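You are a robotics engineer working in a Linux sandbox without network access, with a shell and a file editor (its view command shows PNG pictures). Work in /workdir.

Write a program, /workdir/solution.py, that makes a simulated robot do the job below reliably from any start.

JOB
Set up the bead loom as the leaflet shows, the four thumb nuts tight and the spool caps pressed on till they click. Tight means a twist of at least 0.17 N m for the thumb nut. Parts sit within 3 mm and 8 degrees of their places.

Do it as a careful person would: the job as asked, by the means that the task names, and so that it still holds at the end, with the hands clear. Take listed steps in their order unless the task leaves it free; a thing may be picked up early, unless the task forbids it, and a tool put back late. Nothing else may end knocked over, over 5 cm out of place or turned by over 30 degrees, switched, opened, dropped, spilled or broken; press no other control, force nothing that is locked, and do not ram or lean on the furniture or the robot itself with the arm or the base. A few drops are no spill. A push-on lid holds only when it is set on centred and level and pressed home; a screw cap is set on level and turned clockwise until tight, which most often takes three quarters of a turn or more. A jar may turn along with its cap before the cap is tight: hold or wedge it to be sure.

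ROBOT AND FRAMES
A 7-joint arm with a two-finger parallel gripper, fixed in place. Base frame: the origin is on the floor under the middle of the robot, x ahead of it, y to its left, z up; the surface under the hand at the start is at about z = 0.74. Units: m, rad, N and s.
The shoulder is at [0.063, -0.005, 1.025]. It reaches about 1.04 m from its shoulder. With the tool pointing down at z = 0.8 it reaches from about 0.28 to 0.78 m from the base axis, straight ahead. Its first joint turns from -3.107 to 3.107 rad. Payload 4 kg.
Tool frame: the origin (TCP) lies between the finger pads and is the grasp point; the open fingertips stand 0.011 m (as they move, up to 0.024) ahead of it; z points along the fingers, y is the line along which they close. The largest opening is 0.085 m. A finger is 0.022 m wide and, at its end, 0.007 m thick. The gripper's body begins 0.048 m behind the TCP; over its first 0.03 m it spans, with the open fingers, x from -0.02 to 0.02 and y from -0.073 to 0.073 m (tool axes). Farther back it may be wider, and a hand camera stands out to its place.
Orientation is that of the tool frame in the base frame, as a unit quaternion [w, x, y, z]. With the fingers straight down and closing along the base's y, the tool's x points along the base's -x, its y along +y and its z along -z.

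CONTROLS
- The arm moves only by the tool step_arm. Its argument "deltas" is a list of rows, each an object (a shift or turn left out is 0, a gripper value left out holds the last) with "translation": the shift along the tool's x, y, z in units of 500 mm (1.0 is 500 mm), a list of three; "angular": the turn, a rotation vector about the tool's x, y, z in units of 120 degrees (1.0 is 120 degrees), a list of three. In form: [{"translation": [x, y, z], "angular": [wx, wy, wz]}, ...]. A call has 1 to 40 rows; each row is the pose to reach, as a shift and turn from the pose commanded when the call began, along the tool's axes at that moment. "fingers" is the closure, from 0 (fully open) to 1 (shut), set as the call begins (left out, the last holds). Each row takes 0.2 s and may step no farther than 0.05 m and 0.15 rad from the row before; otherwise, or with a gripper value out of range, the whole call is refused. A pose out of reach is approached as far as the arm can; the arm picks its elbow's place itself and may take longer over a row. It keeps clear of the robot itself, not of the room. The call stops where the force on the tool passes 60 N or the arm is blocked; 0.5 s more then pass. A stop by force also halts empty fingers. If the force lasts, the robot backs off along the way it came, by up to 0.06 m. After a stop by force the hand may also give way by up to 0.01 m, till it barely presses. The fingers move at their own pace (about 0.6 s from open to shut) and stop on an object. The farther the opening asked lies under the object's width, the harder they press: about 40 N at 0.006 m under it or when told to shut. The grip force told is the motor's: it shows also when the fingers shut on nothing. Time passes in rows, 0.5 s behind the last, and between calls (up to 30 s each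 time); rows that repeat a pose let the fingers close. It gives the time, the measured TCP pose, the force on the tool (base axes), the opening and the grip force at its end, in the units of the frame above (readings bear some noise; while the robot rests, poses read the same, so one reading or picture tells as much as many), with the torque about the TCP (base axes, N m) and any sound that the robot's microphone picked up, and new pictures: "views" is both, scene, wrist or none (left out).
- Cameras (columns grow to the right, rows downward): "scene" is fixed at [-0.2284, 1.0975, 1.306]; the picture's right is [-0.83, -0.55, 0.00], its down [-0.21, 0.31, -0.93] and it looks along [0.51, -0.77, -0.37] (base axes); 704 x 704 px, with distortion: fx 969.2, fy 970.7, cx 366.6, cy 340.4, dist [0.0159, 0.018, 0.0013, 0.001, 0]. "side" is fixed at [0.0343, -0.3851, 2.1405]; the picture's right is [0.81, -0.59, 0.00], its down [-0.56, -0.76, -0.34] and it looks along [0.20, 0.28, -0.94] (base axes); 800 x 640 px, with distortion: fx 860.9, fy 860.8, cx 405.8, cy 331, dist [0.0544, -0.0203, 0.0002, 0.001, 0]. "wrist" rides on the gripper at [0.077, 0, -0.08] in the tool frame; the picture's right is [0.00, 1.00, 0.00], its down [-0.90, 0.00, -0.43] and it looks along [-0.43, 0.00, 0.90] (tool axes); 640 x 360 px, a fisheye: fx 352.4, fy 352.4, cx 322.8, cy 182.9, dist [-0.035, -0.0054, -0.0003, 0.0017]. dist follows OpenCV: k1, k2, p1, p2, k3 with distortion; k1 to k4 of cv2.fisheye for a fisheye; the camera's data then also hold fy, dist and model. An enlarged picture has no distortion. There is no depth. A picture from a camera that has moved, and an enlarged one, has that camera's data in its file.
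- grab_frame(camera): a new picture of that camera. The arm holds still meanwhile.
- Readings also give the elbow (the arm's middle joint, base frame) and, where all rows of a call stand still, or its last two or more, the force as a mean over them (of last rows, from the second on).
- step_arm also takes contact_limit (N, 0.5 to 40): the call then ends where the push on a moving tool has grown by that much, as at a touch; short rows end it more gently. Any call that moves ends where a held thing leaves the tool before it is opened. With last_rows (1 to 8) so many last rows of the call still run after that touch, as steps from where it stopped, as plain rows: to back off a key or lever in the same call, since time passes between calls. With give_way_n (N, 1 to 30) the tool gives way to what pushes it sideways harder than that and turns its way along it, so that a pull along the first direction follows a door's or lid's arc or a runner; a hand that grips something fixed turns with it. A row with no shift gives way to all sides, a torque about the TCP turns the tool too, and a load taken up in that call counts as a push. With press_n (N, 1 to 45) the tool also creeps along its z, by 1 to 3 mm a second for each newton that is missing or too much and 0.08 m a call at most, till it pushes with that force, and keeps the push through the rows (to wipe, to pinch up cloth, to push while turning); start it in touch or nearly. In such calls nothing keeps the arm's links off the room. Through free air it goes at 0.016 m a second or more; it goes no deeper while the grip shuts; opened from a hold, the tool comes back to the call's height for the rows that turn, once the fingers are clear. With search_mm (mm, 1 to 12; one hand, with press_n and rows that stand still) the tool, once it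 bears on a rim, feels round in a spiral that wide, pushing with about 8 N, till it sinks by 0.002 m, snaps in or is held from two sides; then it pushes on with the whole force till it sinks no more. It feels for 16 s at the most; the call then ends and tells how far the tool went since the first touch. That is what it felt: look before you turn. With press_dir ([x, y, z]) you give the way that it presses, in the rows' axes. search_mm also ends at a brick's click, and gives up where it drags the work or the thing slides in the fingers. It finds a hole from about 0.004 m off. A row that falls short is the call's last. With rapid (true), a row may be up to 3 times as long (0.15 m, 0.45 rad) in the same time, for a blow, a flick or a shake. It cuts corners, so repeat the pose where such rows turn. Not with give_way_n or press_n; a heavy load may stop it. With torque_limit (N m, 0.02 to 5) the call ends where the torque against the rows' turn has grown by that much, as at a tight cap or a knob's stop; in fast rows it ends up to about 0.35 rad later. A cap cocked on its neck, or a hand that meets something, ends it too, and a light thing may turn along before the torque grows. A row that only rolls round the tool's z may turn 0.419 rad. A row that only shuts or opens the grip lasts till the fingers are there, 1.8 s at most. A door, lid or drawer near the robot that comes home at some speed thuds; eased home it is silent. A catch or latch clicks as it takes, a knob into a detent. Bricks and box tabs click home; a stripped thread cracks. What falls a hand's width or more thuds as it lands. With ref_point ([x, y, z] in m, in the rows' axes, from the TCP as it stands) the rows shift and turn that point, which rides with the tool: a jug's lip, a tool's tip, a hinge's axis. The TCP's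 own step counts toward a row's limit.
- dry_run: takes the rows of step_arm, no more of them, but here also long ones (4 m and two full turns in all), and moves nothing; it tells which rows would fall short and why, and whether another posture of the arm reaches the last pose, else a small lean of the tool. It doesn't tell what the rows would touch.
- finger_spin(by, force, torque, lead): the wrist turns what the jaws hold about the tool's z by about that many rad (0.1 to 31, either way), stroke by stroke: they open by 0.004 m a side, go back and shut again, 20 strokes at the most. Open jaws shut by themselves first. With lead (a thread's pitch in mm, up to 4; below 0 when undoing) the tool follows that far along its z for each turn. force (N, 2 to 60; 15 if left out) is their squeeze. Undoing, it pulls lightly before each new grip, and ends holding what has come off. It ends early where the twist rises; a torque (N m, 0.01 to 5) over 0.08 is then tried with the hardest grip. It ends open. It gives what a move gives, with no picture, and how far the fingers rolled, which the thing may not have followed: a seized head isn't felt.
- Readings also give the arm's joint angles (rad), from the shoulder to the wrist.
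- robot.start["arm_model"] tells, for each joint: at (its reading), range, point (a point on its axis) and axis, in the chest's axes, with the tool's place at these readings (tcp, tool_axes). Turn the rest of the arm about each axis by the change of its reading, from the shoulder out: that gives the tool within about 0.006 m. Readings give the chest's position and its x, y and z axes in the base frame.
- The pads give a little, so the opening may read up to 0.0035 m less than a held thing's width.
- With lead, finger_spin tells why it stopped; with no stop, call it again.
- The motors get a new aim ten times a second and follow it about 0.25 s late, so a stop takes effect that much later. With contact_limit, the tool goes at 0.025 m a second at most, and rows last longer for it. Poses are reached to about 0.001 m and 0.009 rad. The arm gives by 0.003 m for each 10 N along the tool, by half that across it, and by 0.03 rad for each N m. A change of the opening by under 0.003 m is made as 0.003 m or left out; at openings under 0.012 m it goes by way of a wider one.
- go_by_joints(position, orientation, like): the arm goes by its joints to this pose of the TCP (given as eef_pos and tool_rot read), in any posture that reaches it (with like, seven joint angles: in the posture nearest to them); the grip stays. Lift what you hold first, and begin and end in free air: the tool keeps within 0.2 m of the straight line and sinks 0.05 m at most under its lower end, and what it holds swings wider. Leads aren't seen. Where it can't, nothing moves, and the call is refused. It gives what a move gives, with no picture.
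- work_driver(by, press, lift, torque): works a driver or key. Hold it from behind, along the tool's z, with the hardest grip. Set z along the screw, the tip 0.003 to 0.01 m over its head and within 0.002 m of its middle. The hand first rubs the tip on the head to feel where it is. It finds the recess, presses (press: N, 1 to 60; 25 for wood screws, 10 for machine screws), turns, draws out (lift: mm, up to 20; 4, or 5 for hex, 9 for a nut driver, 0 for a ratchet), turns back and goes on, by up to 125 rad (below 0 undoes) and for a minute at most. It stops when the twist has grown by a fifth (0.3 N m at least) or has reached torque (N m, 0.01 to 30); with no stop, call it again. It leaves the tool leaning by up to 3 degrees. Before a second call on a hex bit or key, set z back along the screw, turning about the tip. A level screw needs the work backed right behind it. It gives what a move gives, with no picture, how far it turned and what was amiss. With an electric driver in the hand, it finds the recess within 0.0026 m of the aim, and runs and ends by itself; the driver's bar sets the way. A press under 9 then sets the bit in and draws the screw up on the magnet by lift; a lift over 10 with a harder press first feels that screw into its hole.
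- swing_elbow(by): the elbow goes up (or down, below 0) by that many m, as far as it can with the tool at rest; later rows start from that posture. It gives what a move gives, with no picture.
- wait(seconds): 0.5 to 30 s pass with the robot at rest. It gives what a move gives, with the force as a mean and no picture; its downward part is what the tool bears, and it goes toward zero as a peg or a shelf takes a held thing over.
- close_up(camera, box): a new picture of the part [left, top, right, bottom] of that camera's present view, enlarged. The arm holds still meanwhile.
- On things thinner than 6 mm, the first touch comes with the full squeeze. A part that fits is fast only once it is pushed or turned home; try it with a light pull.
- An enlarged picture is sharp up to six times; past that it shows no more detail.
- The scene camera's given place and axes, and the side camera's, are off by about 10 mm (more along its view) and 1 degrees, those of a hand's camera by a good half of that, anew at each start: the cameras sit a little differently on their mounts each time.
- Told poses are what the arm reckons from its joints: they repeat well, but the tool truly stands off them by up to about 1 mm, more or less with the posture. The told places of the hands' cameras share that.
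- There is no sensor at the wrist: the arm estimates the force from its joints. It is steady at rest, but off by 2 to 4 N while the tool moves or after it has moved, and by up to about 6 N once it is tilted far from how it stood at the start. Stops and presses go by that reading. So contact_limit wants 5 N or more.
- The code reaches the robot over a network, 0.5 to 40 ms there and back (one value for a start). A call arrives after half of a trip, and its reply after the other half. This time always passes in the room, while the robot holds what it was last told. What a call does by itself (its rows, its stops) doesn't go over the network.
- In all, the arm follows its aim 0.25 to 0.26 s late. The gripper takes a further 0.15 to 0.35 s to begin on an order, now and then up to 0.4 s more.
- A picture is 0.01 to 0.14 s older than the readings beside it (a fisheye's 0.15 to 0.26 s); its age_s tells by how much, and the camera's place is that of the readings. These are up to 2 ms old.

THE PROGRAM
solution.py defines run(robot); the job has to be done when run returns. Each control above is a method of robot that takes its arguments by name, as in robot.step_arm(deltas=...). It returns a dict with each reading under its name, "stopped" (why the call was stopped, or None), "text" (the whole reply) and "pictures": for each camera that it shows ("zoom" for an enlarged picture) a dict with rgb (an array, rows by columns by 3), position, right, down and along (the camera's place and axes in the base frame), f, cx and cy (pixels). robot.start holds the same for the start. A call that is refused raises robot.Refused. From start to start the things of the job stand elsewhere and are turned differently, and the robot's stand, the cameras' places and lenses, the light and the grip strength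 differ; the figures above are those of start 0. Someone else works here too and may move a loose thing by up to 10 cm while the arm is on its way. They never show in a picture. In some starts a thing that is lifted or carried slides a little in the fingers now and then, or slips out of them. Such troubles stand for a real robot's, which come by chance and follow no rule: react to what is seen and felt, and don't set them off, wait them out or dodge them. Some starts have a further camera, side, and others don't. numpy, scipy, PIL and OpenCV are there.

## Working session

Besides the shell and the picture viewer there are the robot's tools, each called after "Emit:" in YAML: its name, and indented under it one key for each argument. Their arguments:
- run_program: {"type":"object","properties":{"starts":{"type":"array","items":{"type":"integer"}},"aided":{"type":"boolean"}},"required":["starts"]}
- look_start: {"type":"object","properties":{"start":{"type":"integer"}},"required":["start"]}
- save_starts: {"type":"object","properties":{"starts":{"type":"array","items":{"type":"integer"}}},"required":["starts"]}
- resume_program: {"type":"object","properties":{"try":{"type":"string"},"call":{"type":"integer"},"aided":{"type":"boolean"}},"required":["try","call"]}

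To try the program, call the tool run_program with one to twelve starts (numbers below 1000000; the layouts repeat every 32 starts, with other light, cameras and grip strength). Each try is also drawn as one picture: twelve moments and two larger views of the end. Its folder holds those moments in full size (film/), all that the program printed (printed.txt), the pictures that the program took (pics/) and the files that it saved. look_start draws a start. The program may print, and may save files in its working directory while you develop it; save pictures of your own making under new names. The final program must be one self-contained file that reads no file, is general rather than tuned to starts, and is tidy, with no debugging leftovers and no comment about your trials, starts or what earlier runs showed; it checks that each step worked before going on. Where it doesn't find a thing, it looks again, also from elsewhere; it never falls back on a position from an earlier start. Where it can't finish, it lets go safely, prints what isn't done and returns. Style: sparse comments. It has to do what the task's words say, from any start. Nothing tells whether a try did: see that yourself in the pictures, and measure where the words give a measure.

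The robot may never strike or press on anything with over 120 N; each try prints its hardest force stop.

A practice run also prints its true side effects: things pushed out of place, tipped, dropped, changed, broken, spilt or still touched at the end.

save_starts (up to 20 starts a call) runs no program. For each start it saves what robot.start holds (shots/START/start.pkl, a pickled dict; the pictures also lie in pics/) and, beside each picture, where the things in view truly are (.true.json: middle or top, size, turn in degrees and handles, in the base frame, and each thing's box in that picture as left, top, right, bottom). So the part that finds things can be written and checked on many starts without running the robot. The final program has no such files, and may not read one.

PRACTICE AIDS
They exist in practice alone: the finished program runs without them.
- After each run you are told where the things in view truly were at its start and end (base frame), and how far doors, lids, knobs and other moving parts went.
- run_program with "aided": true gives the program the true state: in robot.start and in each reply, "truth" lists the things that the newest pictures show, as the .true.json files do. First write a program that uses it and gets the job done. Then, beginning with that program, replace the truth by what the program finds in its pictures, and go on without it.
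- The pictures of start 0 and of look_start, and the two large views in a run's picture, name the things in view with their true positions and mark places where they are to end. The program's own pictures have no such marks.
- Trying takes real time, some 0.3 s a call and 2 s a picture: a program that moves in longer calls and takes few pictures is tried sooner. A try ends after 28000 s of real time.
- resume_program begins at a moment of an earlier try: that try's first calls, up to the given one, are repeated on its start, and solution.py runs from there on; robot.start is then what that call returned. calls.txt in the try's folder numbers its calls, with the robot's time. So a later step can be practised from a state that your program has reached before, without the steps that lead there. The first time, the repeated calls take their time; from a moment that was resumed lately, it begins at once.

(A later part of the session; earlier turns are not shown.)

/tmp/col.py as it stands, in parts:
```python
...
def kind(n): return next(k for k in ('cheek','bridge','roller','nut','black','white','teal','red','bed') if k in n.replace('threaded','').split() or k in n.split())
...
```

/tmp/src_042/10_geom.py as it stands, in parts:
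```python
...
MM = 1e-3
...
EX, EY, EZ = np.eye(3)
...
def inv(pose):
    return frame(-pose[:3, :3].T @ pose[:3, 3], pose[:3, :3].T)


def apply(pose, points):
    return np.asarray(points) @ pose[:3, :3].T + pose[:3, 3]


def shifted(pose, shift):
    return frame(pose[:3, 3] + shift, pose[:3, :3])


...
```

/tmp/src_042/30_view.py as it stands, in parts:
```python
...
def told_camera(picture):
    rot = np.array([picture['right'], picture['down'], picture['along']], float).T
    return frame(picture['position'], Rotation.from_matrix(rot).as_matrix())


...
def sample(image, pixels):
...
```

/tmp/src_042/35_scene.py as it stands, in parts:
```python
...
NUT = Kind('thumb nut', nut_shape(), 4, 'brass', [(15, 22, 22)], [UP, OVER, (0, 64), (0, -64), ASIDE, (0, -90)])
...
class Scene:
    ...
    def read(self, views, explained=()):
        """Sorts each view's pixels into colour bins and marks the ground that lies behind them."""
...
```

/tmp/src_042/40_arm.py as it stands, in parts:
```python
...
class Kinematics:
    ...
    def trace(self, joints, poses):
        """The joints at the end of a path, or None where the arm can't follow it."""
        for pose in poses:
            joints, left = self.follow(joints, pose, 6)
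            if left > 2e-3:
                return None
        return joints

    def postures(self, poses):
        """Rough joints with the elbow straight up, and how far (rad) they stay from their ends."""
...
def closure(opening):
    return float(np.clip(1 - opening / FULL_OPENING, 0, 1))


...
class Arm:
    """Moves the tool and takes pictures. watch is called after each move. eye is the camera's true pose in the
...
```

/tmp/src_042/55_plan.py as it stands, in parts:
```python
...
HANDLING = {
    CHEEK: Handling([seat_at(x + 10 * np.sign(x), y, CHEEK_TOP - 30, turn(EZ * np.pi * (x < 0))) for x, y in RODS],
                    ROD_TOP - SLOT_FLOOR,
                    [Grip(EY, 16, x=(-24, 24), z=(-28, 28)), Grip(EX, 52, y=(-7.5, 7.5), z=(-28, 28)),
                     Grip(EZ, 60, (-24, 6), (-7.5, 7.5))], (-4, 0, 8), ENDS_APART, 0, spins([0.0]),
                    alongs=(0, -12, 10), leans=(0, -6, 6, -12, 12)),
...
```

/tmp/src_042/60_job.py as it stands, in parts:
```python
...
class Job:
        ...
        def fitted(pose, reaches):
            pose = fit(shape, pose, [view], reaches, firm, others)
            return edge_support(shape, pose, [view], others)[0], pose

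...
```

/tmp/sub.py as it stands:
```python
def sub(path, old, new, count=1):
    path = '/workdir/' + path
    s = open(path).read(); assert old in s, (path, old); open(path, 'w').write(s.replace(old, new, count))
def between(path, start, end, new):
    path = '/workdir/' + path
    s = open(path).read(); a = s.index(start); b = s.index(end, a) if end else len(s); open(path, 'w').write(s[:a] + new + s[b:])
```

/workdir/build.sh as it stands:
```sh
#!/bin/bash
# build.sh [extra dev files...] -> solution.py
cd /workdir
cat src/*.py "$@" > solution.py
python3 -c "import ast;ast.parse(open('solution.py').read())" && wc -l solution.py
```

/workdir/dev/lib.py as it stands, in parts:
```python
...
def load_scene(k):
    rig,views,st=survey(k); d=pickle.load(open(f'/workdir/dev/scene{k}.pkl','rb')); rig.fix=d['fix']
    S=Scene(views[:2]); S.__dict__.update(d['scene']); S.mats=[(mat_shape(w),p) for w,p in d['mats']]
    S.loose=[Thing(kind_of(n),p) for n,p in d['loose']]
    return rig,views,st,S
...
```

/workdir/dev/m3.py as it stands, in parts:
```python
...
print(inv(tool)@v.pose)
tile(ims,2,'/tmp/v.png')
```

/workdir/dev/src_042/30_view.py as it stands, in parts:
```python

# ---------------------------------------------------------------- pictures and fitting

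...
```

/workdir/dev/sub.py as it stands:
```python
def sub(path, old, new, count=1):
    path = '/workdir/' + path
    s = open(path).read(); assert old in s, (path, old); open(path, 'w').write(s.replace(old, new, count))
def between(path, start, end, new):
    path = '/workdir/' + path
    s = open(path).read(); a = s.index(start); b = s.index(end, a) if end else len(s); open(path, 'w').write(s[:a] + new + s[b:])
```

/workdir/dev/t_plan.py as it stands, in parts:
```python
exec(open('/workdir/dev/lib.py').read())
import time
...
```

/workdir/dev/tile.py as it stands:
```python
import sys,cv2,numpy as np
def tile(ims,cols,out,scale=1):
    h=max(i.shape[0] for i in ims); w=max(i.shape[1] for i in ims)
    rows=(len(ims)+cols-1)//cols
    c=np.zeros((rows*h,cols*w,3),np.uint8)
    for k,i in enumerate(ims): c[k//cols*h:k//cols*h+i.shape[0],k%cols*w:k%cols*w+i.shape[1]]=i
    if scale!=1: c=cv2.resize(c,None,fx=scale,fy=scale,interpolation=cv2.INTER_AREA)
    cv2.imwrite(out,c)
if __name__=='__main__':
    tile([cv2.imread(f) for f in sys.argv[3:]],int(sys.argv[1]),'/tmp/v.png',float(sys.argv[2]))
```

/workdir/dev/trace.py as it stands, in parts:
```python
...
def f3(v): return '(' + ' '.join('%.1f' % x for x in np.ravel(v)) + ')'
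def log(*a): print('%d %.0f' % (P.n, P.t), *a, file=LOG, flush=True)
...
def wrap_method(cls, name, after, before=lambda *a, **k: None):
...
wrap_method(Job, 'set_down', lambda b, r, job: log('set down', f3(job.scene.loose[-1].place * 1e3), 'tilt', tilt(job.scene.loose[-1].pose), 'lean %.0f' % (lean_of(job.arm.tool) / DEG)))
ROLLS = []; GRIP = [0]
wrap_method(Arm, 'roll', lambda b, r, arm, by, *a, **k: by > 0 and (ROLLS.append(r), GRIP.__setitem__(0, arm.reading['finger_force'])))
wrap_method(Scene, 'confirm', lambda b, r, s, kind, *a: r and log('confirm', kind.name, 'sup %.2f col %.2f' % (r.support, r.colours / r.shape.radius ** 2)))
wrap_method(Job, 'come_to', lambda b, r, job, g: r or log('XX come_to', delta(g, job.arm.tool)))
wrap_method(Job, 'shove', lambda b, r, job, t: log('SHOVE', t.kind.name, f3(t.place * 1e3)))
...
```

```bash
cd /workdir; cat > /tmp/l.py <<'E'
exec(open('/workdir/dev/lib.py').read())
ims = []
for k in range(16, 32):
    try: rig, views, st, S = load_scene(k)
    except Exception as e: print(k, repr(e)); continue
    u, v = np.meshgrid(np.linspace(211, -211, 422), np.linspace(300, 0, 300))
    Pt = apply(S.leaflet, np.stack([0 * u, u, v], -1) * MM)
    best = None
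    for name in ('scene', 'side'):
        p = st['pictures'].get(name)
        if p is None: continue
        C = told_camera(p); loc = apply(inv(C), Pt).reshape(-1, 3)
        px = cv2.projectPoints(loc, np.zeros(3), np.zeros(3), np.array([[p['f'], 0, p['cx']], [0, p.get('fy', p['f']), p['cy']], [0, 0, 1.]]), np.array(p.get('dist', [0]*5), float))[0].reshape(300, 422, 2)
        area = cv2.contourArea(np.array([px[0, 0], px[0, -1], px[-1, -1], px[-1, 0]], np.float32))
        facing = (C[:3, 3] - S.leaflet[:3, 3]) @ -S.leaflet[:3, 0]
        if facing > 0 and (best is None or area > best[0]): best = area, sample(p['rgb'], px)
    im = best[1][..., ::-1].copy(); cv2.putText(im, str(k), (300, 25), 0, .8, (0, 0, 255), 2); ims.append(im)
while len(ims) % 4: ims.append(0 * ims[0])
cv2.imwrite('/tmp/v.png', np.vstack([np.hstack(ims[i:i + 4]) for i in range(0, len(ims), 4)]))
E
python3 /tmp/l.py; ls runs/042_start43/o1903* runs/042_start43/o1818*
```

```text
runs/042_start43/o1818_bed.jpg
runs/042_start43/o1818_inspect.jpg
runs/042_start43/o1903_bed.jpg
runs/042_start43/o1903_inspect.jpgTraceback (most recent call last):
  File "/tmp/l.py", line 10, in <module>
    p = st['pictures'].get(name)
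        ~~^^^^^^^^^^^^
KeyError: 'pictures'
```

```bash
cd /workdir; sed -i "s/p = st\['pictures'\].get(name)/p = start(k)['pictures'].get(name)/" /tmp/l.py; python3 /tmp/l.py; ls -la /tmp/v.png
```

```text
-rw-r--r-- 1 agent agent 3238715 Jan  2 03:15 /tmp/v.png
```

View /tmp/v.png

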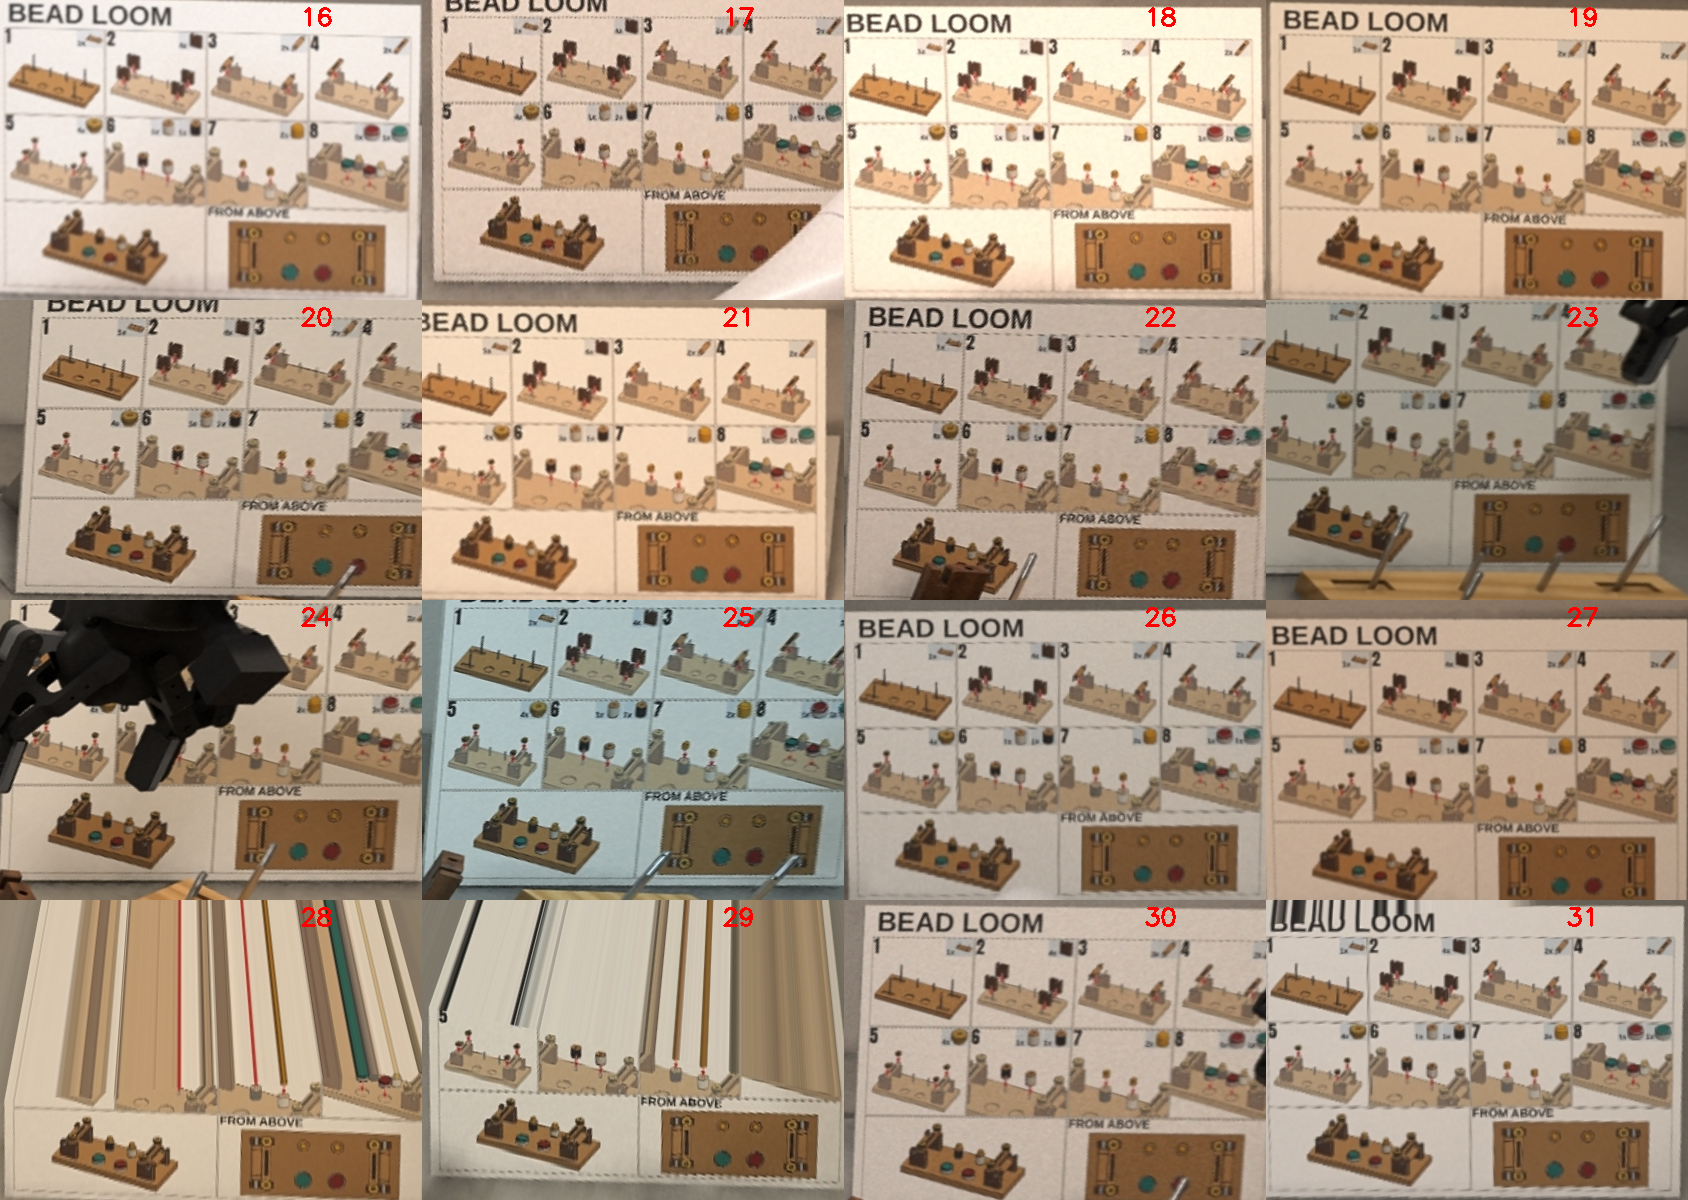

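View /workdir/runs/042_start43/o1903_inspect.jpg

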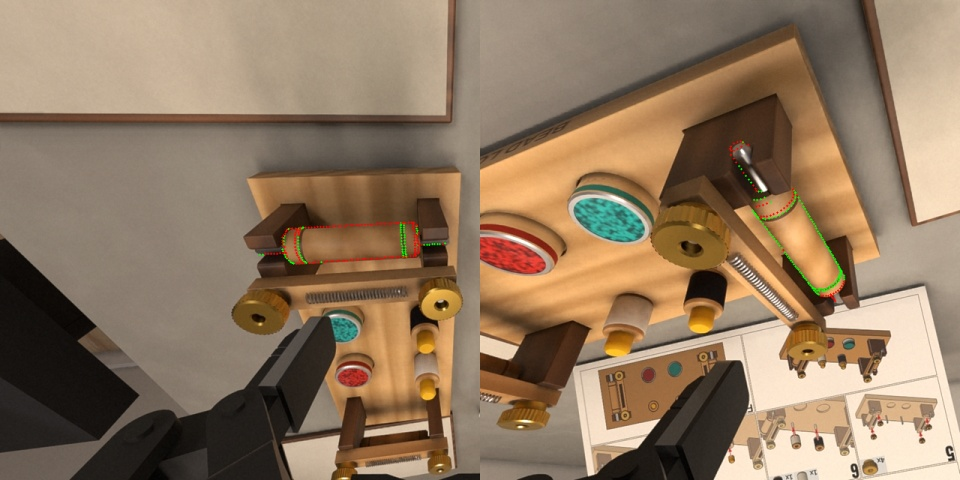

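```bash
cd /workdir
cat > dev/chaos.py <<'E'

# ---- dev: drops carried parts on purpose, skips the screwing
CH = np.random.default_rng(); JOB = [None]; ROUTED = [None]; DROPS = [0]
wrap_method(Job, '__init__', lambda b, r, job, robot: JOB.__setitem__(0, job))
wrap_method(Planner, 'route', lambda b, r, *a: ROUTED.__setitem__(0, r))
plain_follow = Arm.follow
def chaos_follow(arm, poses, settle=0, **options):
    job = JOB[0]
    if job.held and poses is ROUTED[0] and CH.random() < 0.36 and DROPS[0] < 13:
        DROPS[0] += 1; k = CH.integers(0, len(poses)) if CH.random() < .6 else max(len(poses) - 3, 0)
        if k: plain_follow(arm, poses[:k])
        log('XX DROP', job.held.kind.name, k, len(poses), f3((arm.tool @ job.held.pose)[:3, 3] * 1e3))
        plain_follow(arm, poses[k:k + 5], 2, fingers=closure(job.held.width + 7 * MM))
        plain_follow(arm, [arm.aim], 4, fingers=1.0)
        return plain_follow(arm, poses[k + 5:] or [poses[-1]], settle)
    return plain_follow(arm, poses, settle, **options)
Arm.follow = chaos_follow
plain_secure = Job.secure
def secure(job, thing, seat):
    if thing.kind is not NUT: return plain_secure(job, thing, seat)
    job.scene.loose.remove(thing); job.scene.fitted.append((NUT, shifted(seat, HANDLING[NUT].proud * EZ)))
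Job.secure = secure
E
python3 - <<'E'
exec(open('/workdir/dev/sub.py').read())
sub('dev/trace.py', "wrap_method(Job, 'come_to'", """wrap_method(Scene, 'weighed', lambda b, r, *a: WEIGHED.append(r.support))
wrap_method(Scene, 'confirm', lambda b, r, s, kind, *a: r or log('unconfirmed', kind.name, '%.2f' % max(WEIGHED or [0])), lambda *a: WEIGHED.clear())
wrap_method(Planner, 'route', lambda b, r, pl, arm, goal, *a: r is None and log('   noroute', f3(arm.joints), f3(pl.kinematics.postures(goal)[0]), f3(goal[:3, 3] * 1e3)))
wrap_method(Job, 'come_to'""")
sub('dev/trace.py', "ROLLS = []; GRIP", "WEIGHED = []; ROLLS = []; GRIP")
E
./build.sh dev/trace.py dev/chaos.py; python3 -c "import solution"; rm -f log.txt
```

```text
2420 solution.py
```

Emit:
run_program:
  starts: [53,54,55,56,57,58,59,60]

```text
start 53: the program ran to its end; ended at 2338 s after 1738 calls; force stops 0; side effects: none; picture: runs/043_start53/film.png
truly, at the start (base frame, m): loom bed middle [0.541, -0.057, 0.791], turned -7.0 degrees; loom cheek middle [0.667, 0.4, 0.77], turned 1.0 degrees; loom cheek middle [0.681, 0.314, 0.779], turned 168.0 degrees; loom cheek middle [0.608, 0.341, 0.779], turned -150.0 degrees; loom cheek middle [0.69, 0.27, 0.779], turned -166.0 degrees; warp roller middle [0.547, 0.284, 0.76], turned 180.0 degrees; spring bridge middle [0.665, -0.335, 0.757], turned -180.0 degrees; black thread spool middle [0.406, -0.308, 0.765], turned 90.0 degrees; teal seed bead tin middle [0.386, 0.184, 0.756], turned -102.0 degrees; warp roller middle [0.493, 0.285, 0.76], turned 180.0 degrees; spring bridge middle [0.543, -0.2, 0.748], turned -77.0 degrees; white thread spool middle [0.473, -0.439, 0.765], turned 135.0 degrees; red seed bead tin middle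 [0.442, 0.293, 0.76], turned -104.0 degrees; thumb nut middle [0.507, -0.316, 0.757], turned -152.0 degrees; thumb nut middle [0.553, -0.291, 0.757], turned 10.0 degrees; thumb nut middle [0.547, -0.376, 0.757], turned 152.0 degrees
truly, at the end (base frame, m): loom bed middle [0.541, -0.057, 0.791], turned -7.0 degrees; loom cheek middle [0.66, -0.121, 0.789], turned -7.0 degrees; loom cheek middle [0.411, -0.091, 0.789], turned 174.0 degrees; loom cheek middle [0.424, 0.009, 0.789], turned 173.0 degrees; loom cheek middle [0.672, -0.022, 0.789], turned -7.0 degrees; warp roller middle [0.405, -0.04, 0.807], turned 173.0 degrees; spring bridge middle [0.428, -0.042, 0.827], turned -7.0 degrees; black thread spool middle [0.406, -0.308, 0.765], turned 90.0 degrees; teal seed bead tin middle [0.386, 0.185, 0.756], turned -102.0 degrees; warp roller middle [0.678, -0.074, 0.807], turned 173.0 degrees; spring bridge middle [0.656, -0.07, 0.827], turned -7.0 degrees; white thread spool middle [0.473, -0.439, 0.765], turned 135.0 degrees; red seed bead tin middle [0.441, 0.293, 0.76], turned -104.0 degrees; thumb nut middle [0.463, -0.005, 0.776], turned 58.0 degrees; thumb nut middle [0.661, -0.021, 0.845], turned 46.0 degrees; thumb nut middle [0.649, -0.12, 0.845], turned 177.0 degrees
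Looking again: the roller slipped out of the fingers.
Looking again: the roller slipped out of the fingers.
Looking again: the thumb nut slipped out of the fingers.
Looking again: the thumb nut is not where it was.
Looking again: the thumb nut slipped out of the fingers.
Looking again: the thumb nut slipped out of the fingers.
Looking again: the thumb nut slipped out of the fingers.
Looking again: the thumb nut cannot be grasped.
Looking again: the thumb nut cannot be grasped.
Looking again: the thumb nut cannot be grasped.
Looking again: the thumb nut cannot be grasped.
Looking again: the thumb nut cannot be grasped.
Looking again: the thumb nut cannot be grasped.
Looking again: the thumb nut cannot be grasped.
Looking again: the thumb nut cannot be grasped.
Looking again: the thumb nut cannot be grasped.
Looking again: the thumb nut cannot be grasped.
Looking again: the thumb nut cannot be grasped.
Looking again: the thumb nut cannot be grasped.
Looking again: the thumb nut cannot be grasped.
Not done: 2 x thumb nut, 1 x black spool, 1 x white spool, 2 x spool cap, 1 x teal tin, 1 x red tin.

start 54: the program ran to its end; ended at 1588 s after 1171 calls; force stops 0; side effects: none; picture: runs/043_start54/film.png
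truly, at the start (base frame, m): loom bed middle [0.515, 0.037, 0.791], turned -96.0 degrees; loom cheek middle [0.487, 0.474, 0.748], turned -59.0 degrees; loom cheek middle [0.635, 0.163, 0.77], turned 83.0 degrees; loom cheek middle [0.5, 0.374, 0.779], turned -120.0 degrees; loom cheek middle [0.607, 0.332, 0.77], turned 82.0 degrees; warp roller middle [0.429, 0.34, 0.76], turned 176.0 degrees; spring bridge middle [0.54, -0.374, 0.757], turned 165.0 degrees; black thread spool middle [0.353, -0.342, 0.765], turned -86.0 degrees; teal seed bead tin middle [0.308, 0.455, 0.758], turned -179.0 degrees; warp roller middle [0.376, 0.344, 0.76], turned 176.0 degrees; spring bridge middle [0.509, -0.216, 0.757], turned -176.0 degrees; white thread spool middle [0.385, -0.154, 0.753], turned -178.0 degrees; red seed bead tin middle [0.319, 0.324, 0.76], turned 148.0 degrees; thumb nut middle [0.454, -0.202, 0.757], turned 90.0 degrees; thumb nut middle [0.454, -0.257, 0.757], turned 90.0 degrees; thumb nut middle [0.442, -0.302, 0.757], turned 173.0 degrees
truly, at the end (base frame, m): loom bed middle [0.515, 0.037, 0.791], turned -96.0 degrees; loom cheek middle [0.453, -0.083, 0.789], turned -95.0 degrees; loom cheek middle [0.577, 0.157, 0.789], turned 84.0 degrees; loom cheek middle [0.553, -0.092, 0.789], turned -96.0 degrees; loom cheek middle [0.478, 0.167, 0.789], turned 84.0 degrees; warp roller middle [0.53, 0.199, 0.775], turned 85.0 degrees; spring bridge middle [0.54, -0.374, 0.757], turned 165.0 degrees; black thread spool middle [0.353, -0.342, 0.765], turned -86.0 degrees; teal seed bead tin middle [0.308, 0.456, 0.758], turned -179.0 degrees; warp roller middle [0.501, -0.099, 0.807], turned 85.0 degrees; spring bridge middle [0.509, -0.216, 0.757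], turned -176.0 degrees; white thread spool middle [0.385, -0.154, 0.753], turned -178.0 degrees; red seed bead tin middle [0.318, 0.324, 0.76], turned 148.0 degrees; thumb nut middle [0.454, -0.202, 0.757], turned 90.0 degrees; thumb nut middle [0.454, -0.257, 0.757], turned 90.0 degrees; thumb nut middle [0.442, -0.302, 0.757], turned 173.0 degrees
Looking again: the roller slipped out of the fingers.
Looking again: no roller is in sight.
Looking again: no roller is in sight.
Looking again: no roller is in sight.
Looking again: no roller is in sight.
Looking again: no roller is in sight.
Looking again: no roller is in sight.
Looking again: no roller is in sight.
Looking again: no roller is in sight.
Looking again: no roller is in sight.
Looking again: no roller is in sight.
Looking again: no roller is in sight.
Looking again: no roller is in sight.
Looking again: no roller is in sight.
Looking again: no roller is in sight.
Not done: 1 x roller, 2 x bridge, 4 x thumb nut, 1 x black spool, 1 x white spool, 2 x spool cap, 1 x teal tin, 1 x red tin.

start 55: the program ran to its end; ended at 2522 s after 1819 calls; force stops 0; side effects: none; picture: runs/043_start55/film.png
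truly, at the start (base frame, m): loom bed middle [0.562, 0.03, 0.791], turned -91.0 degrees; loom cheek middle [0.545, 0.484, 0.749], turned 160.0 degrees; loom cheek middle [0.551, 0.365, 0.779], turned 24.0 degrees; loom cheek middle [0.471, 0.482, 0.748], turned 166.0 degrees; loom cheek middle [0.662, 0.295, 0.77], turned -90.0 degrees; warp roller middle [0.447, 0.34, 0.76], turned -180.0 degrees; spring bridge middle [0.305, -0.296, 0.757], turned -86.0 degrees; black thread spool middle [0.586, -0.28, 0.765], turned -91.0 degrees; teal seed bead tin middle [0.338, 0.446, 0.758], turned -97.0 degrees; warp roller middle [0.393, 0.34, 0.76], turned -180.0 degrees; spring bridge middle [0.514, -0.296, 0.757], turned 178.0 degrees; white thread spool middle [0.398, -0.253, 0.765], turned 88.0 degrees; red seed bead tin middle [0.309, 0.286, 0.76], turned -60.0 degrees; thumb nut middle [0.459, -0.323, 0.757], turned -146.0 degrees; thumb nut middle [0.412, -0.15, 0.748], turned -116.0 degrees; thumb nut middle [0.403, -0.122, 0.748], turned 25.0 degrees
truly, at the end (base frame, m): loom bed middle [0.562, 0.03, 0.791], turned -91.0 degrees; loom cheek middle [0.614, 0.153, 0.789], turned 89.0 degrees; loom cheek middle [0.515, 0.156, 0.789], turned 89.0 degrees; loom cheek middle [0.509, -0.095, 0.789], turned -91.0 degrees; loom cheek middle [0.61, -0.096, 0.789], turned -91.0 degrees; warp roller middle [0.568, -0.05, 0.784], turned -115.0 degrees; spring bridge middle [0.305, -0.296, 0.757], turned -86.0 degrees; black thread spool middle [0.586, -0.28, 0.765], turned -91.0 degrees; teal seed bead tin middle [0.338, 0.446, 0.758], turned -97.0 degrees; warp roller middle [0.625, -0.016, 0.775], turned 140.0 degrees; spring bridge middle [0.514, -0.296, 0.757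], turned 178.0 degrees; white thread spool middle [0.398, -0.253, 0.765], turned 88.0 degrees; red seed bead tin middle [0.309, 0.286, 0.76], turned -60.0 degrees; thumb nut middle [0.459, -0.323, 0.757], turned -146.0 degrees; thumb nut middle [0.412, -0.15, 0.748], turned -116.0 degrees; thumb nut middle [0.403, -0.122, 0.748], turned 25.0 degrees
Looking again: the cheek slipped out of the fingers.
Looking again: no cheek is in sight.
Looking again: no cheek is in sight.
Looking again: no cheek is in sight.
Looking again: no cheek is in sight.
Looking again: no cheek is in sight.
Looking again: no cheek is in sight.
Looking again: no cheek is in sight.
Looking again: the roller slipped out of the fingers.
Looking again: the roller slipped out of the fingers.
Looking again: no roller is in sight.
Looking again: no roller is in sight.
Looking again: no roller is in sight.
Looking again: no roller is in sight.
Looking again: no roller is in sight.
Looking again: no roller is in sight.
Looking again: no roller is in sight.
Looking again: no roller is in sight.
Looking again: no roller is in sight.
Looking again: no roller is in sight.
Looking again: no roller is in sight.
Looking again: no roller is in sight.
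Looking again: no roller is in sight.
Not done: 2 x roller, 2 x bridge, 4 x thumb nut, 1 x black spool, 1 x white spool, 2 x spool cap, 1 x teal tin, 1 x red tin.

start 56: the program ran to its end; ended at 1665 s after 1236 calls; force stops 0; side effects: none; picture: runs/043_start56/film.png
truly, at the start (base frame, m): loom bed middle [0.404, -0.058, 0.791], turned -155.0 degrees; loom cheek middle [0.441, 0.286, 0.779], turned -87.0 degrees; loom cheek middle [0.499, 0.289, 0.779], turned 93.0 degrees; loom cheek middle [0.356, 0.333, 0.779], turned 146.0 degrees; loom cheek middle [0.517, 0.163, 0.779], turned -11.0 degrees; warp roller middle [0.422, 0.165, 0.76], turned -9.0 degrees; spring bridge middle [0.534, -0.385, 0.757], turned -173.0 degrees; black thread spool middle [0.326, -0.482, 0.765], turned 34.0 degrees; teal seed bead tin middle [0.25, 0.194, 0.76], turned 172.0 degrees; warp roller middle [0.33, 0.234, 0.76], turned -177.0 degrees; spring bridge middle [0.456, -0.384, 0.757], turned -133.0 degrees; white thread spool middle [0.289, -0.281, 0.753], turned 10.0 degrees; red seed bead tin middle [0.268, 0.319, 0.76], turned -115.0 degrees; thumb nut middle [0.459, -0.3, 0.757], turned 20.0 degrees; thumb nut middle [0.371, -0.394, 0.757], turned 15.0 degrees; thumb nut middle [0.464, -0.243, 0.748], turned -21.0 degrees
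truly, at the end (base frame, m): loom bed middle [0.404, -0.058, 0.791], turned -155.0 degrees; loom cheek middle [0.312, -0.157, 0.789], turned -155.0 degrees; loom cheek middle [0.496, 0.04, 0.789], turned 25.0 degrees; loom cheek middle [0.269, -0.066, 0.789], turned -155.0 degrees; loom cheek middle [0.539, -0.05, 0.789], turned 25.0 degrees; warp roller middle [0.28, -0.116, 0.807], turned -155.0 degrees; spring bridge middle [0.476, -0.035, 0.772], turned 33.0 degrees; black thread spool middle [0.326, -0.482, 0.765], turned 34.0 degrees; teal seed bead tin middle [0.25, 0.194, 0.76], turned 172.0 degrees; warp roller middle [0.528, 0.001, 0.807], turned 25.0 degrees; spring bridge middle [0.3, -0.107, 0.827], turned -155.0 degrees; white thread spool middle [0.289, -0.281, 0.753], turned 10.0 degrees; red seed bead tin middle [0.268, 0.319, 0.76], turned -115.0 degrees; thumb nut middle [0.459, -0.3, 0.757], turned 20.0 degrees; thumb nut middle [0.371, -0.394, 0.757], turned 15.0 degrees; thumb nut middle [0.464, -0.243, 0.748], turned -21.0 degrees
Looking again: the bridge slipped out of the fingers.
Looking again: no bridge is in sight.
Looking again: no bridge is in sight.
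Looking again: no bridge is in sight.
Looking again: no bridge is in sight.
Looking again: no bridge is in sight.
Looking again: no bridge is in sight.
Looking again: no bridge is in sight.
Looking again: no bridge is in sight.
Looking again: no bridge is in sight.
Looking again: no bridge is in sight.
Looking again: no bridge is in sight.
Looking again: no bridge is in sight.
Looking again: no bridge is in sight.
Looking again: no bridge is in sight.
Not done: 1 x bridge, 4 x thumb nut, 1 x black spool, 1 x white spool, 2 x spool cap, 1 x teal tin, 1 x red tin.

start 57: the program ran to its end; ended at 2548 s after 1925 calls; force stops 0; side effects: none; picture: runs/043_start57/film.png
truly, at the start (base frame, m): loom bed middle [0.443, -0.017, 0.791], turned -179.0 degrees; loom cheek middle [0.276, 0.154, 0.748], turned 117.0 degrees; loom cheek middle [0.538, 0.338, 0.779], turned -94.0 degrees; loom cheek middle [0.316, 0.382, 0.779], turned -92.0 degrees; loom cheek middle [0.594, 0.155, 0.77], turned 143.0 degrees; warp roller middle [0.447, 0.29, 0.76], turned -180.0 degrees; spring bridge middle [0.59, -0.407, 0.757], turned 133.0 degrees; black thread spool middle [0.314, -0.42, 0.765], turned -162.0 degrees; teal seed bead tin middle [0.453, 0.402, 0.756], turned 5.0 degrees; warp roller middle [0.393, 0.29, 0.76], turned -180.0 degrees; spring bridge middle [0.511, -0.335, 0.757], turned -180.0 degrees; white thread spool middle [0.395, -0.262, 0.765], turned -161.0 degrees; red seed bead tin middle [0.344, 0.303, 0.76], turned -69.0 degrees; thumb nut middle [0.466, -0.185, 0.748], turned 49.0 degrees; thumb nut middle [0.519, -0.215, 0.751], turned 110.0 degrees; thumb nut middle [0.456, -0.353, 0.757], turned 102.0 degrees
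truly, at the end (base frame, m): loom bed middle [0.442, -0.018, 0.791], turned -180.0 degrees; loom cheek middle [0.568, -0.067, 0.789], turned 0.0 degrees; loom cheek middle [0.318, -0.068, 0.789], turned -179.0 degrees; loom cheek middle [0.318, 0.032, 0.789], turned -180.0 degrees; loom cheek middle [0.567, 0.033, 0.789], turned 0.0 degrees; warp roller middle [0.58, -0.016, 0.807], turned 1.0 degrees; spring bridge middle [0.557, -0.017, 0.827], turned 0.0 degrees; black thread spool middle [0.479, -0.059, 0.78], turned -111.0 degrees; teal seed bead tin middle [0.453, 0.402, 0.756], turned 5.0 degrees; warp roller middle [0.305, -0.02, 0.807], turned -180.0 degrees; spring bridge middle [0.327, -0.019, 0.827], turned 180.0 degrees; white thread spool middle [0.401, -0.081, 0.78], turned -140.0 degrees; red seed bead tin middle [0.344, 0.303, 0.76], turned -69.0 degrees; thumb nut middle [0.327, 0.032, 0.845], turned 80.0 degrees; thumb nut middle [0.558, -0.067, 0.845], turned -126.0 degrees; thumb nut middle [0.328, -0.068, 0.845], turned 128.0 degrees
Looking again: the cheek slipped out of the fingers.
Looking again: the cheek slipped out of the fingers.
Looking again: the cheek slipped out of the fingers.
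Looking again: the roller slipped out of the fingers.
Looking again: the thumb nut slipped out of the fingers.
Looking again: the black spool slipped out of the fingers.
Looking again: the white spool slipped out of the fingers.
Looking again: no white spool is in sight.
Looking again: no white spool is in sight.
Looking again: no white spool is in sight.
Looking again: no white spool is in sight.
Looking again: no white spool is in sight.
Looking again: no white spool is in sight.
Looking again: no white spool is in sight.
Looking again: no white spool is in sight.
Looking again: no white spool is in sight.
Looking again: no white spool is in sight.
Looking again: no white spool is in sight.
Looking again: no white spool is in sight.
Looking again: no white spool is in sight.
Looking again: no white spool is in sight.
Not done: 1 x white spool, 2 x spool cap, 1 x teal tin, 1 x red tin.

start 58: the program ran to its end; ended at 871 s after 557 calls; force stops 0; side effects: cheek is still touched; picture: runs/043_start58/film.png
truly, at the start (base frame, m): loom bed middle [0.589, -0.076, 0.791], turned 90.0 degrees; loom cheek middle [0.598, 0.327, 0.779], turned -120.0 degrees; loom cheek middle [0.777, 0.296, 0.77], turned 105.0 degrees; loom cheek middle [0.409, 0.258, 0.779], turned 167.0 degrees; loom cheek middle [0.757, 0.184, 0.77], turned -106.0 degrees; warp roller middle [0.547, 0.24, 0.76], turned -180.0 degrees; spring bridge middle [0.687, -0.452, 0.757], turned -54.0 degrees; black thread spool middle [0.41, -0.451, 0.765], turned 2.0 degrees; teal seed bead tin middle [0.389, 0.141, 0.757], turned 111.0 degrees; warp roller middle [0.493, 0.24, 0.76], turned -180.0 degrees; spring bridge middle [0.611, -0.385, 0.757], turned -180.0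 degrees; white thread spool middle [0.365, -0.335, 0.753], turned 91.0 degrees; red seed bead tin middle [0.423, 0.336, 0.76], turned -138.0 degrees; thumb nut middle [0.541, -0.343, 0.757], turned -143.0 degrees; thumb nut middle [0.628, -0.272, 0.752], turned -155.0 degrees; thumb nut middle [0.507, -0.414, 0.757], turned -67.0 degrees
truly, at the end (base frame, m): loom bed middle [0.589, -0.076, 0.791], turned 90.0 degrees; loom cheek middle [0.64, -0.2, 0.789], turned -90.0 degrees; loom cheek middle [0.38, -0.138, 0.748], turned 87.0 degrees; loom cheek middle [0.647, 0.209, 0.775], turned -179.0 degrees; loom cheek middle [0.639, 0.049, 0.789], turned 90.0 degrees; warp roller middle [0.548, 0.24, 0.76], turned -179.0 degrees; spring bridge middle [0.687, -0.452, 0.757], turned -54.0 degrees; black thread spool middle [0.41, -0.451, 0.765], turned 2.0 degrees; teal seed bead tin middle [0.389, 0.141, 0.757], turned 111.0 degrees; warp roller middle [0.493, 0.24, 0.76], turned -180.0 degrees; spring bridge middle [0.611, -0.385, 0.757], turned -180.0 degrees; white thread spool middle [0.365, -0.335, 0.753], turned 91.0 degrees; red seed bead tin middle [0.423, 0.336, 0.76], turned -138.0 degrees; thumb nut middle [0.541, -0.343, 0.757], turned -143.0 degrees; thumb nut middle [0.628, -0.272, 0.752], turned -155.0 degrees; thumb nut middle [0.507, -0.414, 0.757], turned -67.0 degrees
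Looking again: the cheek slipped out of the fingers.
Looking again: the cheek slipped out of the fingers.
Looking again: the cheek slipped out of the fingers.
Looking again: the cheek slipped out of the fingers.
Looking again: the cheek slipped out of the fingers.
^^^^^^^^^^^^^^^^
  File "solution.py", line 1746, in try_going
    arrived = arm.follow(rows, 2, **fingers)
  File "solution.py", line 2413, in chaos_follow
    return plain_follow(arm, poses[k + 5:] or [poses[-1]], settle)
                             ^^^^^^^^^^^^^^^^^^^^^^^^^^^^
ValueError: The truth value of an empty array is ambiguous. Use `array.size > 0` to check that an array is not empty.

start 59: the program ran to its end; ended at 2164 s after 1485 calls; force stops 0; side effects: none; picture: runs/043_start59/film.png
truly, at the start (base frame, m): loom bed middle [0.554, 0.164, 0.791], turned -176.0 degrees; loom cheek middle [0.631, 0.465, 0.779], turned -35.0 degrees; loom cheek middle [0.829, 0.46, 0.77], turned 151.0 degrees; loom cheek middle [0.675, 0.526, 0.779], turned 46.0 degrees; loom cheek middle [0.679, 0.303, 0.77], turned 109.0 degrees; warp roller middle [0.547, 0.44, 0.76], turned -180.0 degrees; spring bridge middle [0.693, -0.253, 0.757], turned 136.0 degrees; black thread spool middle [0.41, -0.247, 0.765], turned 146.0 degrees; teal seed bead tin middle [0.39, 0.502, 0.757], turned 170.0 degrees; warp roller middle [0.493, 0.44, 0.76], turned -180.0 degrees; spring bridge middle [0.611, -0.185, 0.757], turned -180.0 degrees; white thread spool middle [0.469, -0.141, 0.765], turned -130.0 degrees; red seed bead tin middle [0.512, 0.534, 0.76], turned 179.0 degrees; thumb nut middle [0.597, -0.012, 0.748], turned -16.0 degrees; thumb nut middle [0.501, -0.227, 0.757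], turned 84.0 degrees; thumb nut middle [0.617, -0.097, 0.757], turned 2.0 degrees
truly, at the end (base frame, m): loom bed middle [0.554, 0.164, 0.791], turned -176.0 degrees; loom cheek middle [0.739, 0.143, 0.765], turned 90.0 degrees; loom cheek middle [0.433, 0.106, 0.789], turned -176.0 degrees; loom cheek middle [0.676, 0.221, 0.789], turned 4.0 degrees; loom cheek middle [0.682, 0.121, 0.789], turned 4.0 degrees; warp roller middle [0.547, 0.44, 0.76], turned -180.0 degrees; spring bridge middle [0.693, -0.253, 0.757], turned 137.0 degrees; black thread spool middle [0.41, -0.247, 0.765], turned 146.0 degrees; teal seed bead tin middle [0.39, 0.502, 0.757], turned 170.0 degrees; warp roller middle [0.493, 0.44, 0.76], turned -180.0 degrees; spring bridge middle [0.611, -0.185, 0.757], turned -180.0 degrees; white thread spool middle [0.469, -0.141, 0.765], turned -130.0 degrees; red seed bead tin middle [0.512, 0.534, 0.76], turned 179.0 degrees; thumb nut middle [0.597, -0.012, 0.748], turned -16.0 degrees; thumb nut middle [0.501, -0.227, 0.757], turned 84.0 degrees; thumb nut middle [0.617, -0.097, 0.757], turned 2.0 degrees
Looking again: the cheek slipped out of the fingers.
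Looking again: the cheek slipped out of the fingers.
Looking again: the cheek slipped out of the fingers.
Looking again: the cheek slipped out of the fingers.
Looking again: no cheek is in sight.
Looking again: no cheek is in sight.
Looking again: no cheek is in sight.
Looking again: no cheek is in sight.
Looking again: no cheek is in sight.
Looking again: no cheek is in sight.
Looking again: no cheek is in sight.
Looking again: no cheek is in sight.
Looking again: no cheek is in sight.
Looking again: no cheek is in sight.
Looking again: no cheek is in sight.
Looking again: no cheek is in sight.
Looking again: no cheek is in sight.
Looking again: no cheek is in sight.
Looking again: no cheek is in sight.
Not done: 1 x cheek, 2 x roller, 2 x bridge, 4 x thumb nut, 1 x black spool, 1 x white spool, 2 x spool cap, 1 x teal tin, 1 x red tin.

start 60: the program ran to its end; ended at 674 s after 455 calls; force stops 0; side effects: cheek is still touched; picture: runs/043_start60/film.png
truly, at the start (base frame, m): loom bed middle [0.433, 0.035, 0.791], turned 178.0 degrees; loom cheek middle [0.374, 0.445, 0.779], turned -7.0 degrees; loom cheek middle [0.595, 0.185, 0.77], turned 36.0 degrees; loom cheek middle [0.52, 0.398, 0.779], turned 131.0 degrees; loom cheek middle [0.635, 0.277, 0.77], turned -172.0 degrees; warp roller middle [0.447, 0.353, 0.76], turned -179.0 degrees; spring bridge middle [0.583, -0.338, 0.757], turned 37.0 degrees; black thread spool middle [0.305, -0.321, 0.765], turned 169.0 degrees; teal seed bead tin middle [0.289, 0.291, 0.757], turned -30.0 degrees; warp roller middle [0.393, 0.352, 0.76], turned -179.0 degrees; spring bridge middle [0.511, -0.285, 0.757], turned -180.0 degrees; white thread spool middle [0.348, -0.197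, 0.765], turned -179.0 degrees; red seed bead tin middle [0.374, 0.242, 0.757], turned -95.0 degrees; thumb nut middle [0.499, -0.13, 0.748], turned 75.0 degrees; thumb nut middle [0.472, -0.245, 0.757], turned -162.0 degrees; thumb nut middle [0.454, -0.312, 0.757], turned 90.0 degrees
truly, at the end (base frame, m): loom bed middle [0.433, 0.035, 0.791], turned 178.0 degrees; loom cheek middle [0.572, 0.128, 0.761], turned -8.0 degrees; loom cheek middle [0.557, -0.02, 0.789], turned -2.0 degrees; loom cheek middle [0.551, 0.311, 0.779], turned 121.0 degrees; loom cheek middle [0.31, 0.09, 0.789], turned 178.0 degrees; warp roller middle [0.447, 0.353, 0.76], turned -179.0 degrees; spring bridge middle [0.583, -0.338, 0.757], turned 37.0 degrees; black thread spool middle [0.305, -0.321, 0.765], turned 169.0 degrees; teal seed bead tin middle [0.289, 0.291, 0.757], turned -30.0 degrees; warp roller middle [0.393, 0.352, 0.76], turned -179.0 degrees; spring bridge middle [0.511, -0.285, 0.757], turned -180.0 degrees; white thread spool middle [0.348, -0.197, 0.765], turned -179.0 degrees; red seed bead tin middle [0.374, 0.242, 0.757], turned -95.0 degrees; thumb nut middle [0.499, -0.13, 0.748], turned 75.0 degrees; thumb nut middle [0.472, -0.245, 0.757], turned -162.0 degrees; thumb nut middle [0.454, -0.312, 0.757], turned 90.0 degrees
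Looking again: the cheek slipped out of the fingers.
Looking again: the cheek slipped out of the fingers.
Looking again: the cheek slipped out of the fingers.
Looking again: the cheek slipped out of the fingers.
^^^^^^^^^^^^^^^^
  File "solution.py", line 1746, in try_going
    arrived = arm.follow(rows, 2, **fingers)
  File "solution.py", line 2413, in chaos_follow
    return plain_follow(arm, poses[k + 5:] or [poses[-1]], settle)
                             ^^^^^^^^^^^^^^^^^^^^^^^^^^^^
ValueError: The truth value of an empty array is ambiguous. Use `array.size > 0` to check that an array is not empty.
```

```bash
cd /workdir
sed -i 's/poses\[k + 5:\] or \[poses\[-1\]\]/list(poses[k + 5:]) or [poses[-1]]/' dev/chaos.py
cd runs; for s in 53 54 55 56 57 58 59 60; do echo "== $s"; grep -h "DROP\|XX inspect\|SHOVE\|pick False\|noroute" 043_start$s/log.txt | cut -c1-120 | head -16; done; cat 043*/log.txt | grep unconfirmed | awk '{k=$4; if (NF>5) k=$4"_"$5; v=$NF; n[k]++; if (v>m[k]) m[k]=v} END {for (k in n) print k, n[k], m[k]}'; ls 043_start54/pics | wc -l; ls 043_start54/pics | tail -4; du -sh .; df -h /workdir | tail -1
```

```text
== 53
290 426 XX DROP roller 18 28 (717.4 77.6 791.6)
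488 709 XX DROP thumb nut 17 20 (477.1 -27.5 838.4)
556 800 XX inspect Trouble('the thumb nut is not where it was')
631 904 XX DROP thumb nut 14 17 (675.7 -174.7 836.1)
798 1127 XX DROP thumb nut 40 43 (635.7 -280.6 784.6)
874 1235 XX DROP thumb nut 15 18 (468.7 -43.7 846.8)
== 54
251 378 XX DROP roller 23 26 (551.7 217.2 822.7)
== 55
168 268 XX DROP cheek 14 25 (579.5 63.5 860.2)
889 1287 XX DROP roller 25 31 (640.5 2.3 844.4)
963 1392 XX DROP roller 25 28 (614.3 -52.2 861.7)
== 56
289 426 XX DROP bridge 17 20 (502.8 -49.9 870.5)
== 57
200 308 XX DROP cheek 7 27 (640.6 322.2 789.0)
279 423 XX DROP cheek 4 25 (635.3 330.3 792.1)
354 528 XX DROP cheek 15 22 (622.0 344.9 802.7)
480 720 XX DROP roller 12 47 (578.7 258.4 780.7)
768 1116 XX DROP thumb nut 4 18 (585.7 -251.9 781.2)
896 1299 XX DROP black spool 5 23 (406.9 -359.7 786.0)
1005 1441 XX DROP white spool 8 11 (404.7 -98.2 810.5)
== 58
143 213 XX DROP cheek 7 27 (545.2 307.0 815.0)
267 410 XX DROP cheek 44 47 (553.1 -199.8 894.2)
555 867 XX DROP cheek 50 53 (664.7 212.1 796.4)
== 59
124 204 XX DROP cheek 3 15 (721.1 58.2 815.6)
199 312 XX DROP cheek 8 13 (695.1 166.8 850.1)
278 440 XX DROP cheek 38 46 (680.5 -239.1 814.1)
497 784 XX DROP cheek 19 32 (556.0 24.0 799.0)
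== 60
129 194 XX DROP cheek 0 21 (373.5 445.4 802.9)
206 300 XX DROP cheek 11 20 (524.3 244.2 801.1)
280 407 XX DROP cheek 33 36 (576.0 114.8 836.6)
371 542 XX DROP cheek 8 15 (571.2 187.6 800.5)
453 671 XX DROP cheek 48 51 (553.1 309.0 800.8)
cheek 99 0.26
black_spool 1 0.04
roller 50 0.22
white_spool 15 0.06
bridge 15 0.20
thumb_nut 40 0.16
1270
998_zoom.json
998_zoom.png
999_zoom.json
999_zoom.png
12G	.
/dev/vda        252G   14G   68G  17% /
```

```bash
cd /workdir/runs; for s in 53 54 55 56 57 59; do ls 043_start$s/o*_bed.jpg | tail -1; done > /tmp/f.txt; cat /tmp/f.txt; python3 - <<'E'
import cv2, numpy as np
ims=[cv2.imread('/workdir/runs/'+f.strip()) for f in open('/tmp/f.txt')]
print([i.shape for i in ims])
E
cat 043_start54/pics/$(ls 043_start54/pics | grep json | tail -1)
```

```text
043_start53/o1735_bed.jpg
043_start54/o1168_bed.jpg
043_start55/o1816_bed.jpg
043_start56/o1233_bed.jpg
043_start57/o1922_bed.jpg
043_start59/o1482_bed.jpg
[(480, 960, 3), (480, 1440, 3), (480, 1440, 3), (480, 1440, 3), (480, 1440, 3), (480, 1440, 3)]
{"position": [0.5744, -0.1027, 1.1776], "right": [0.94, -0.3411, 0.002], "down": [-0.3088, -0.8486, 0.4296], "along": [-0.1449, -0.4045, -0.9031], "f": 593.9, "cx": 12.6, "cy": 462.7, "age_s": 0.16}
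```

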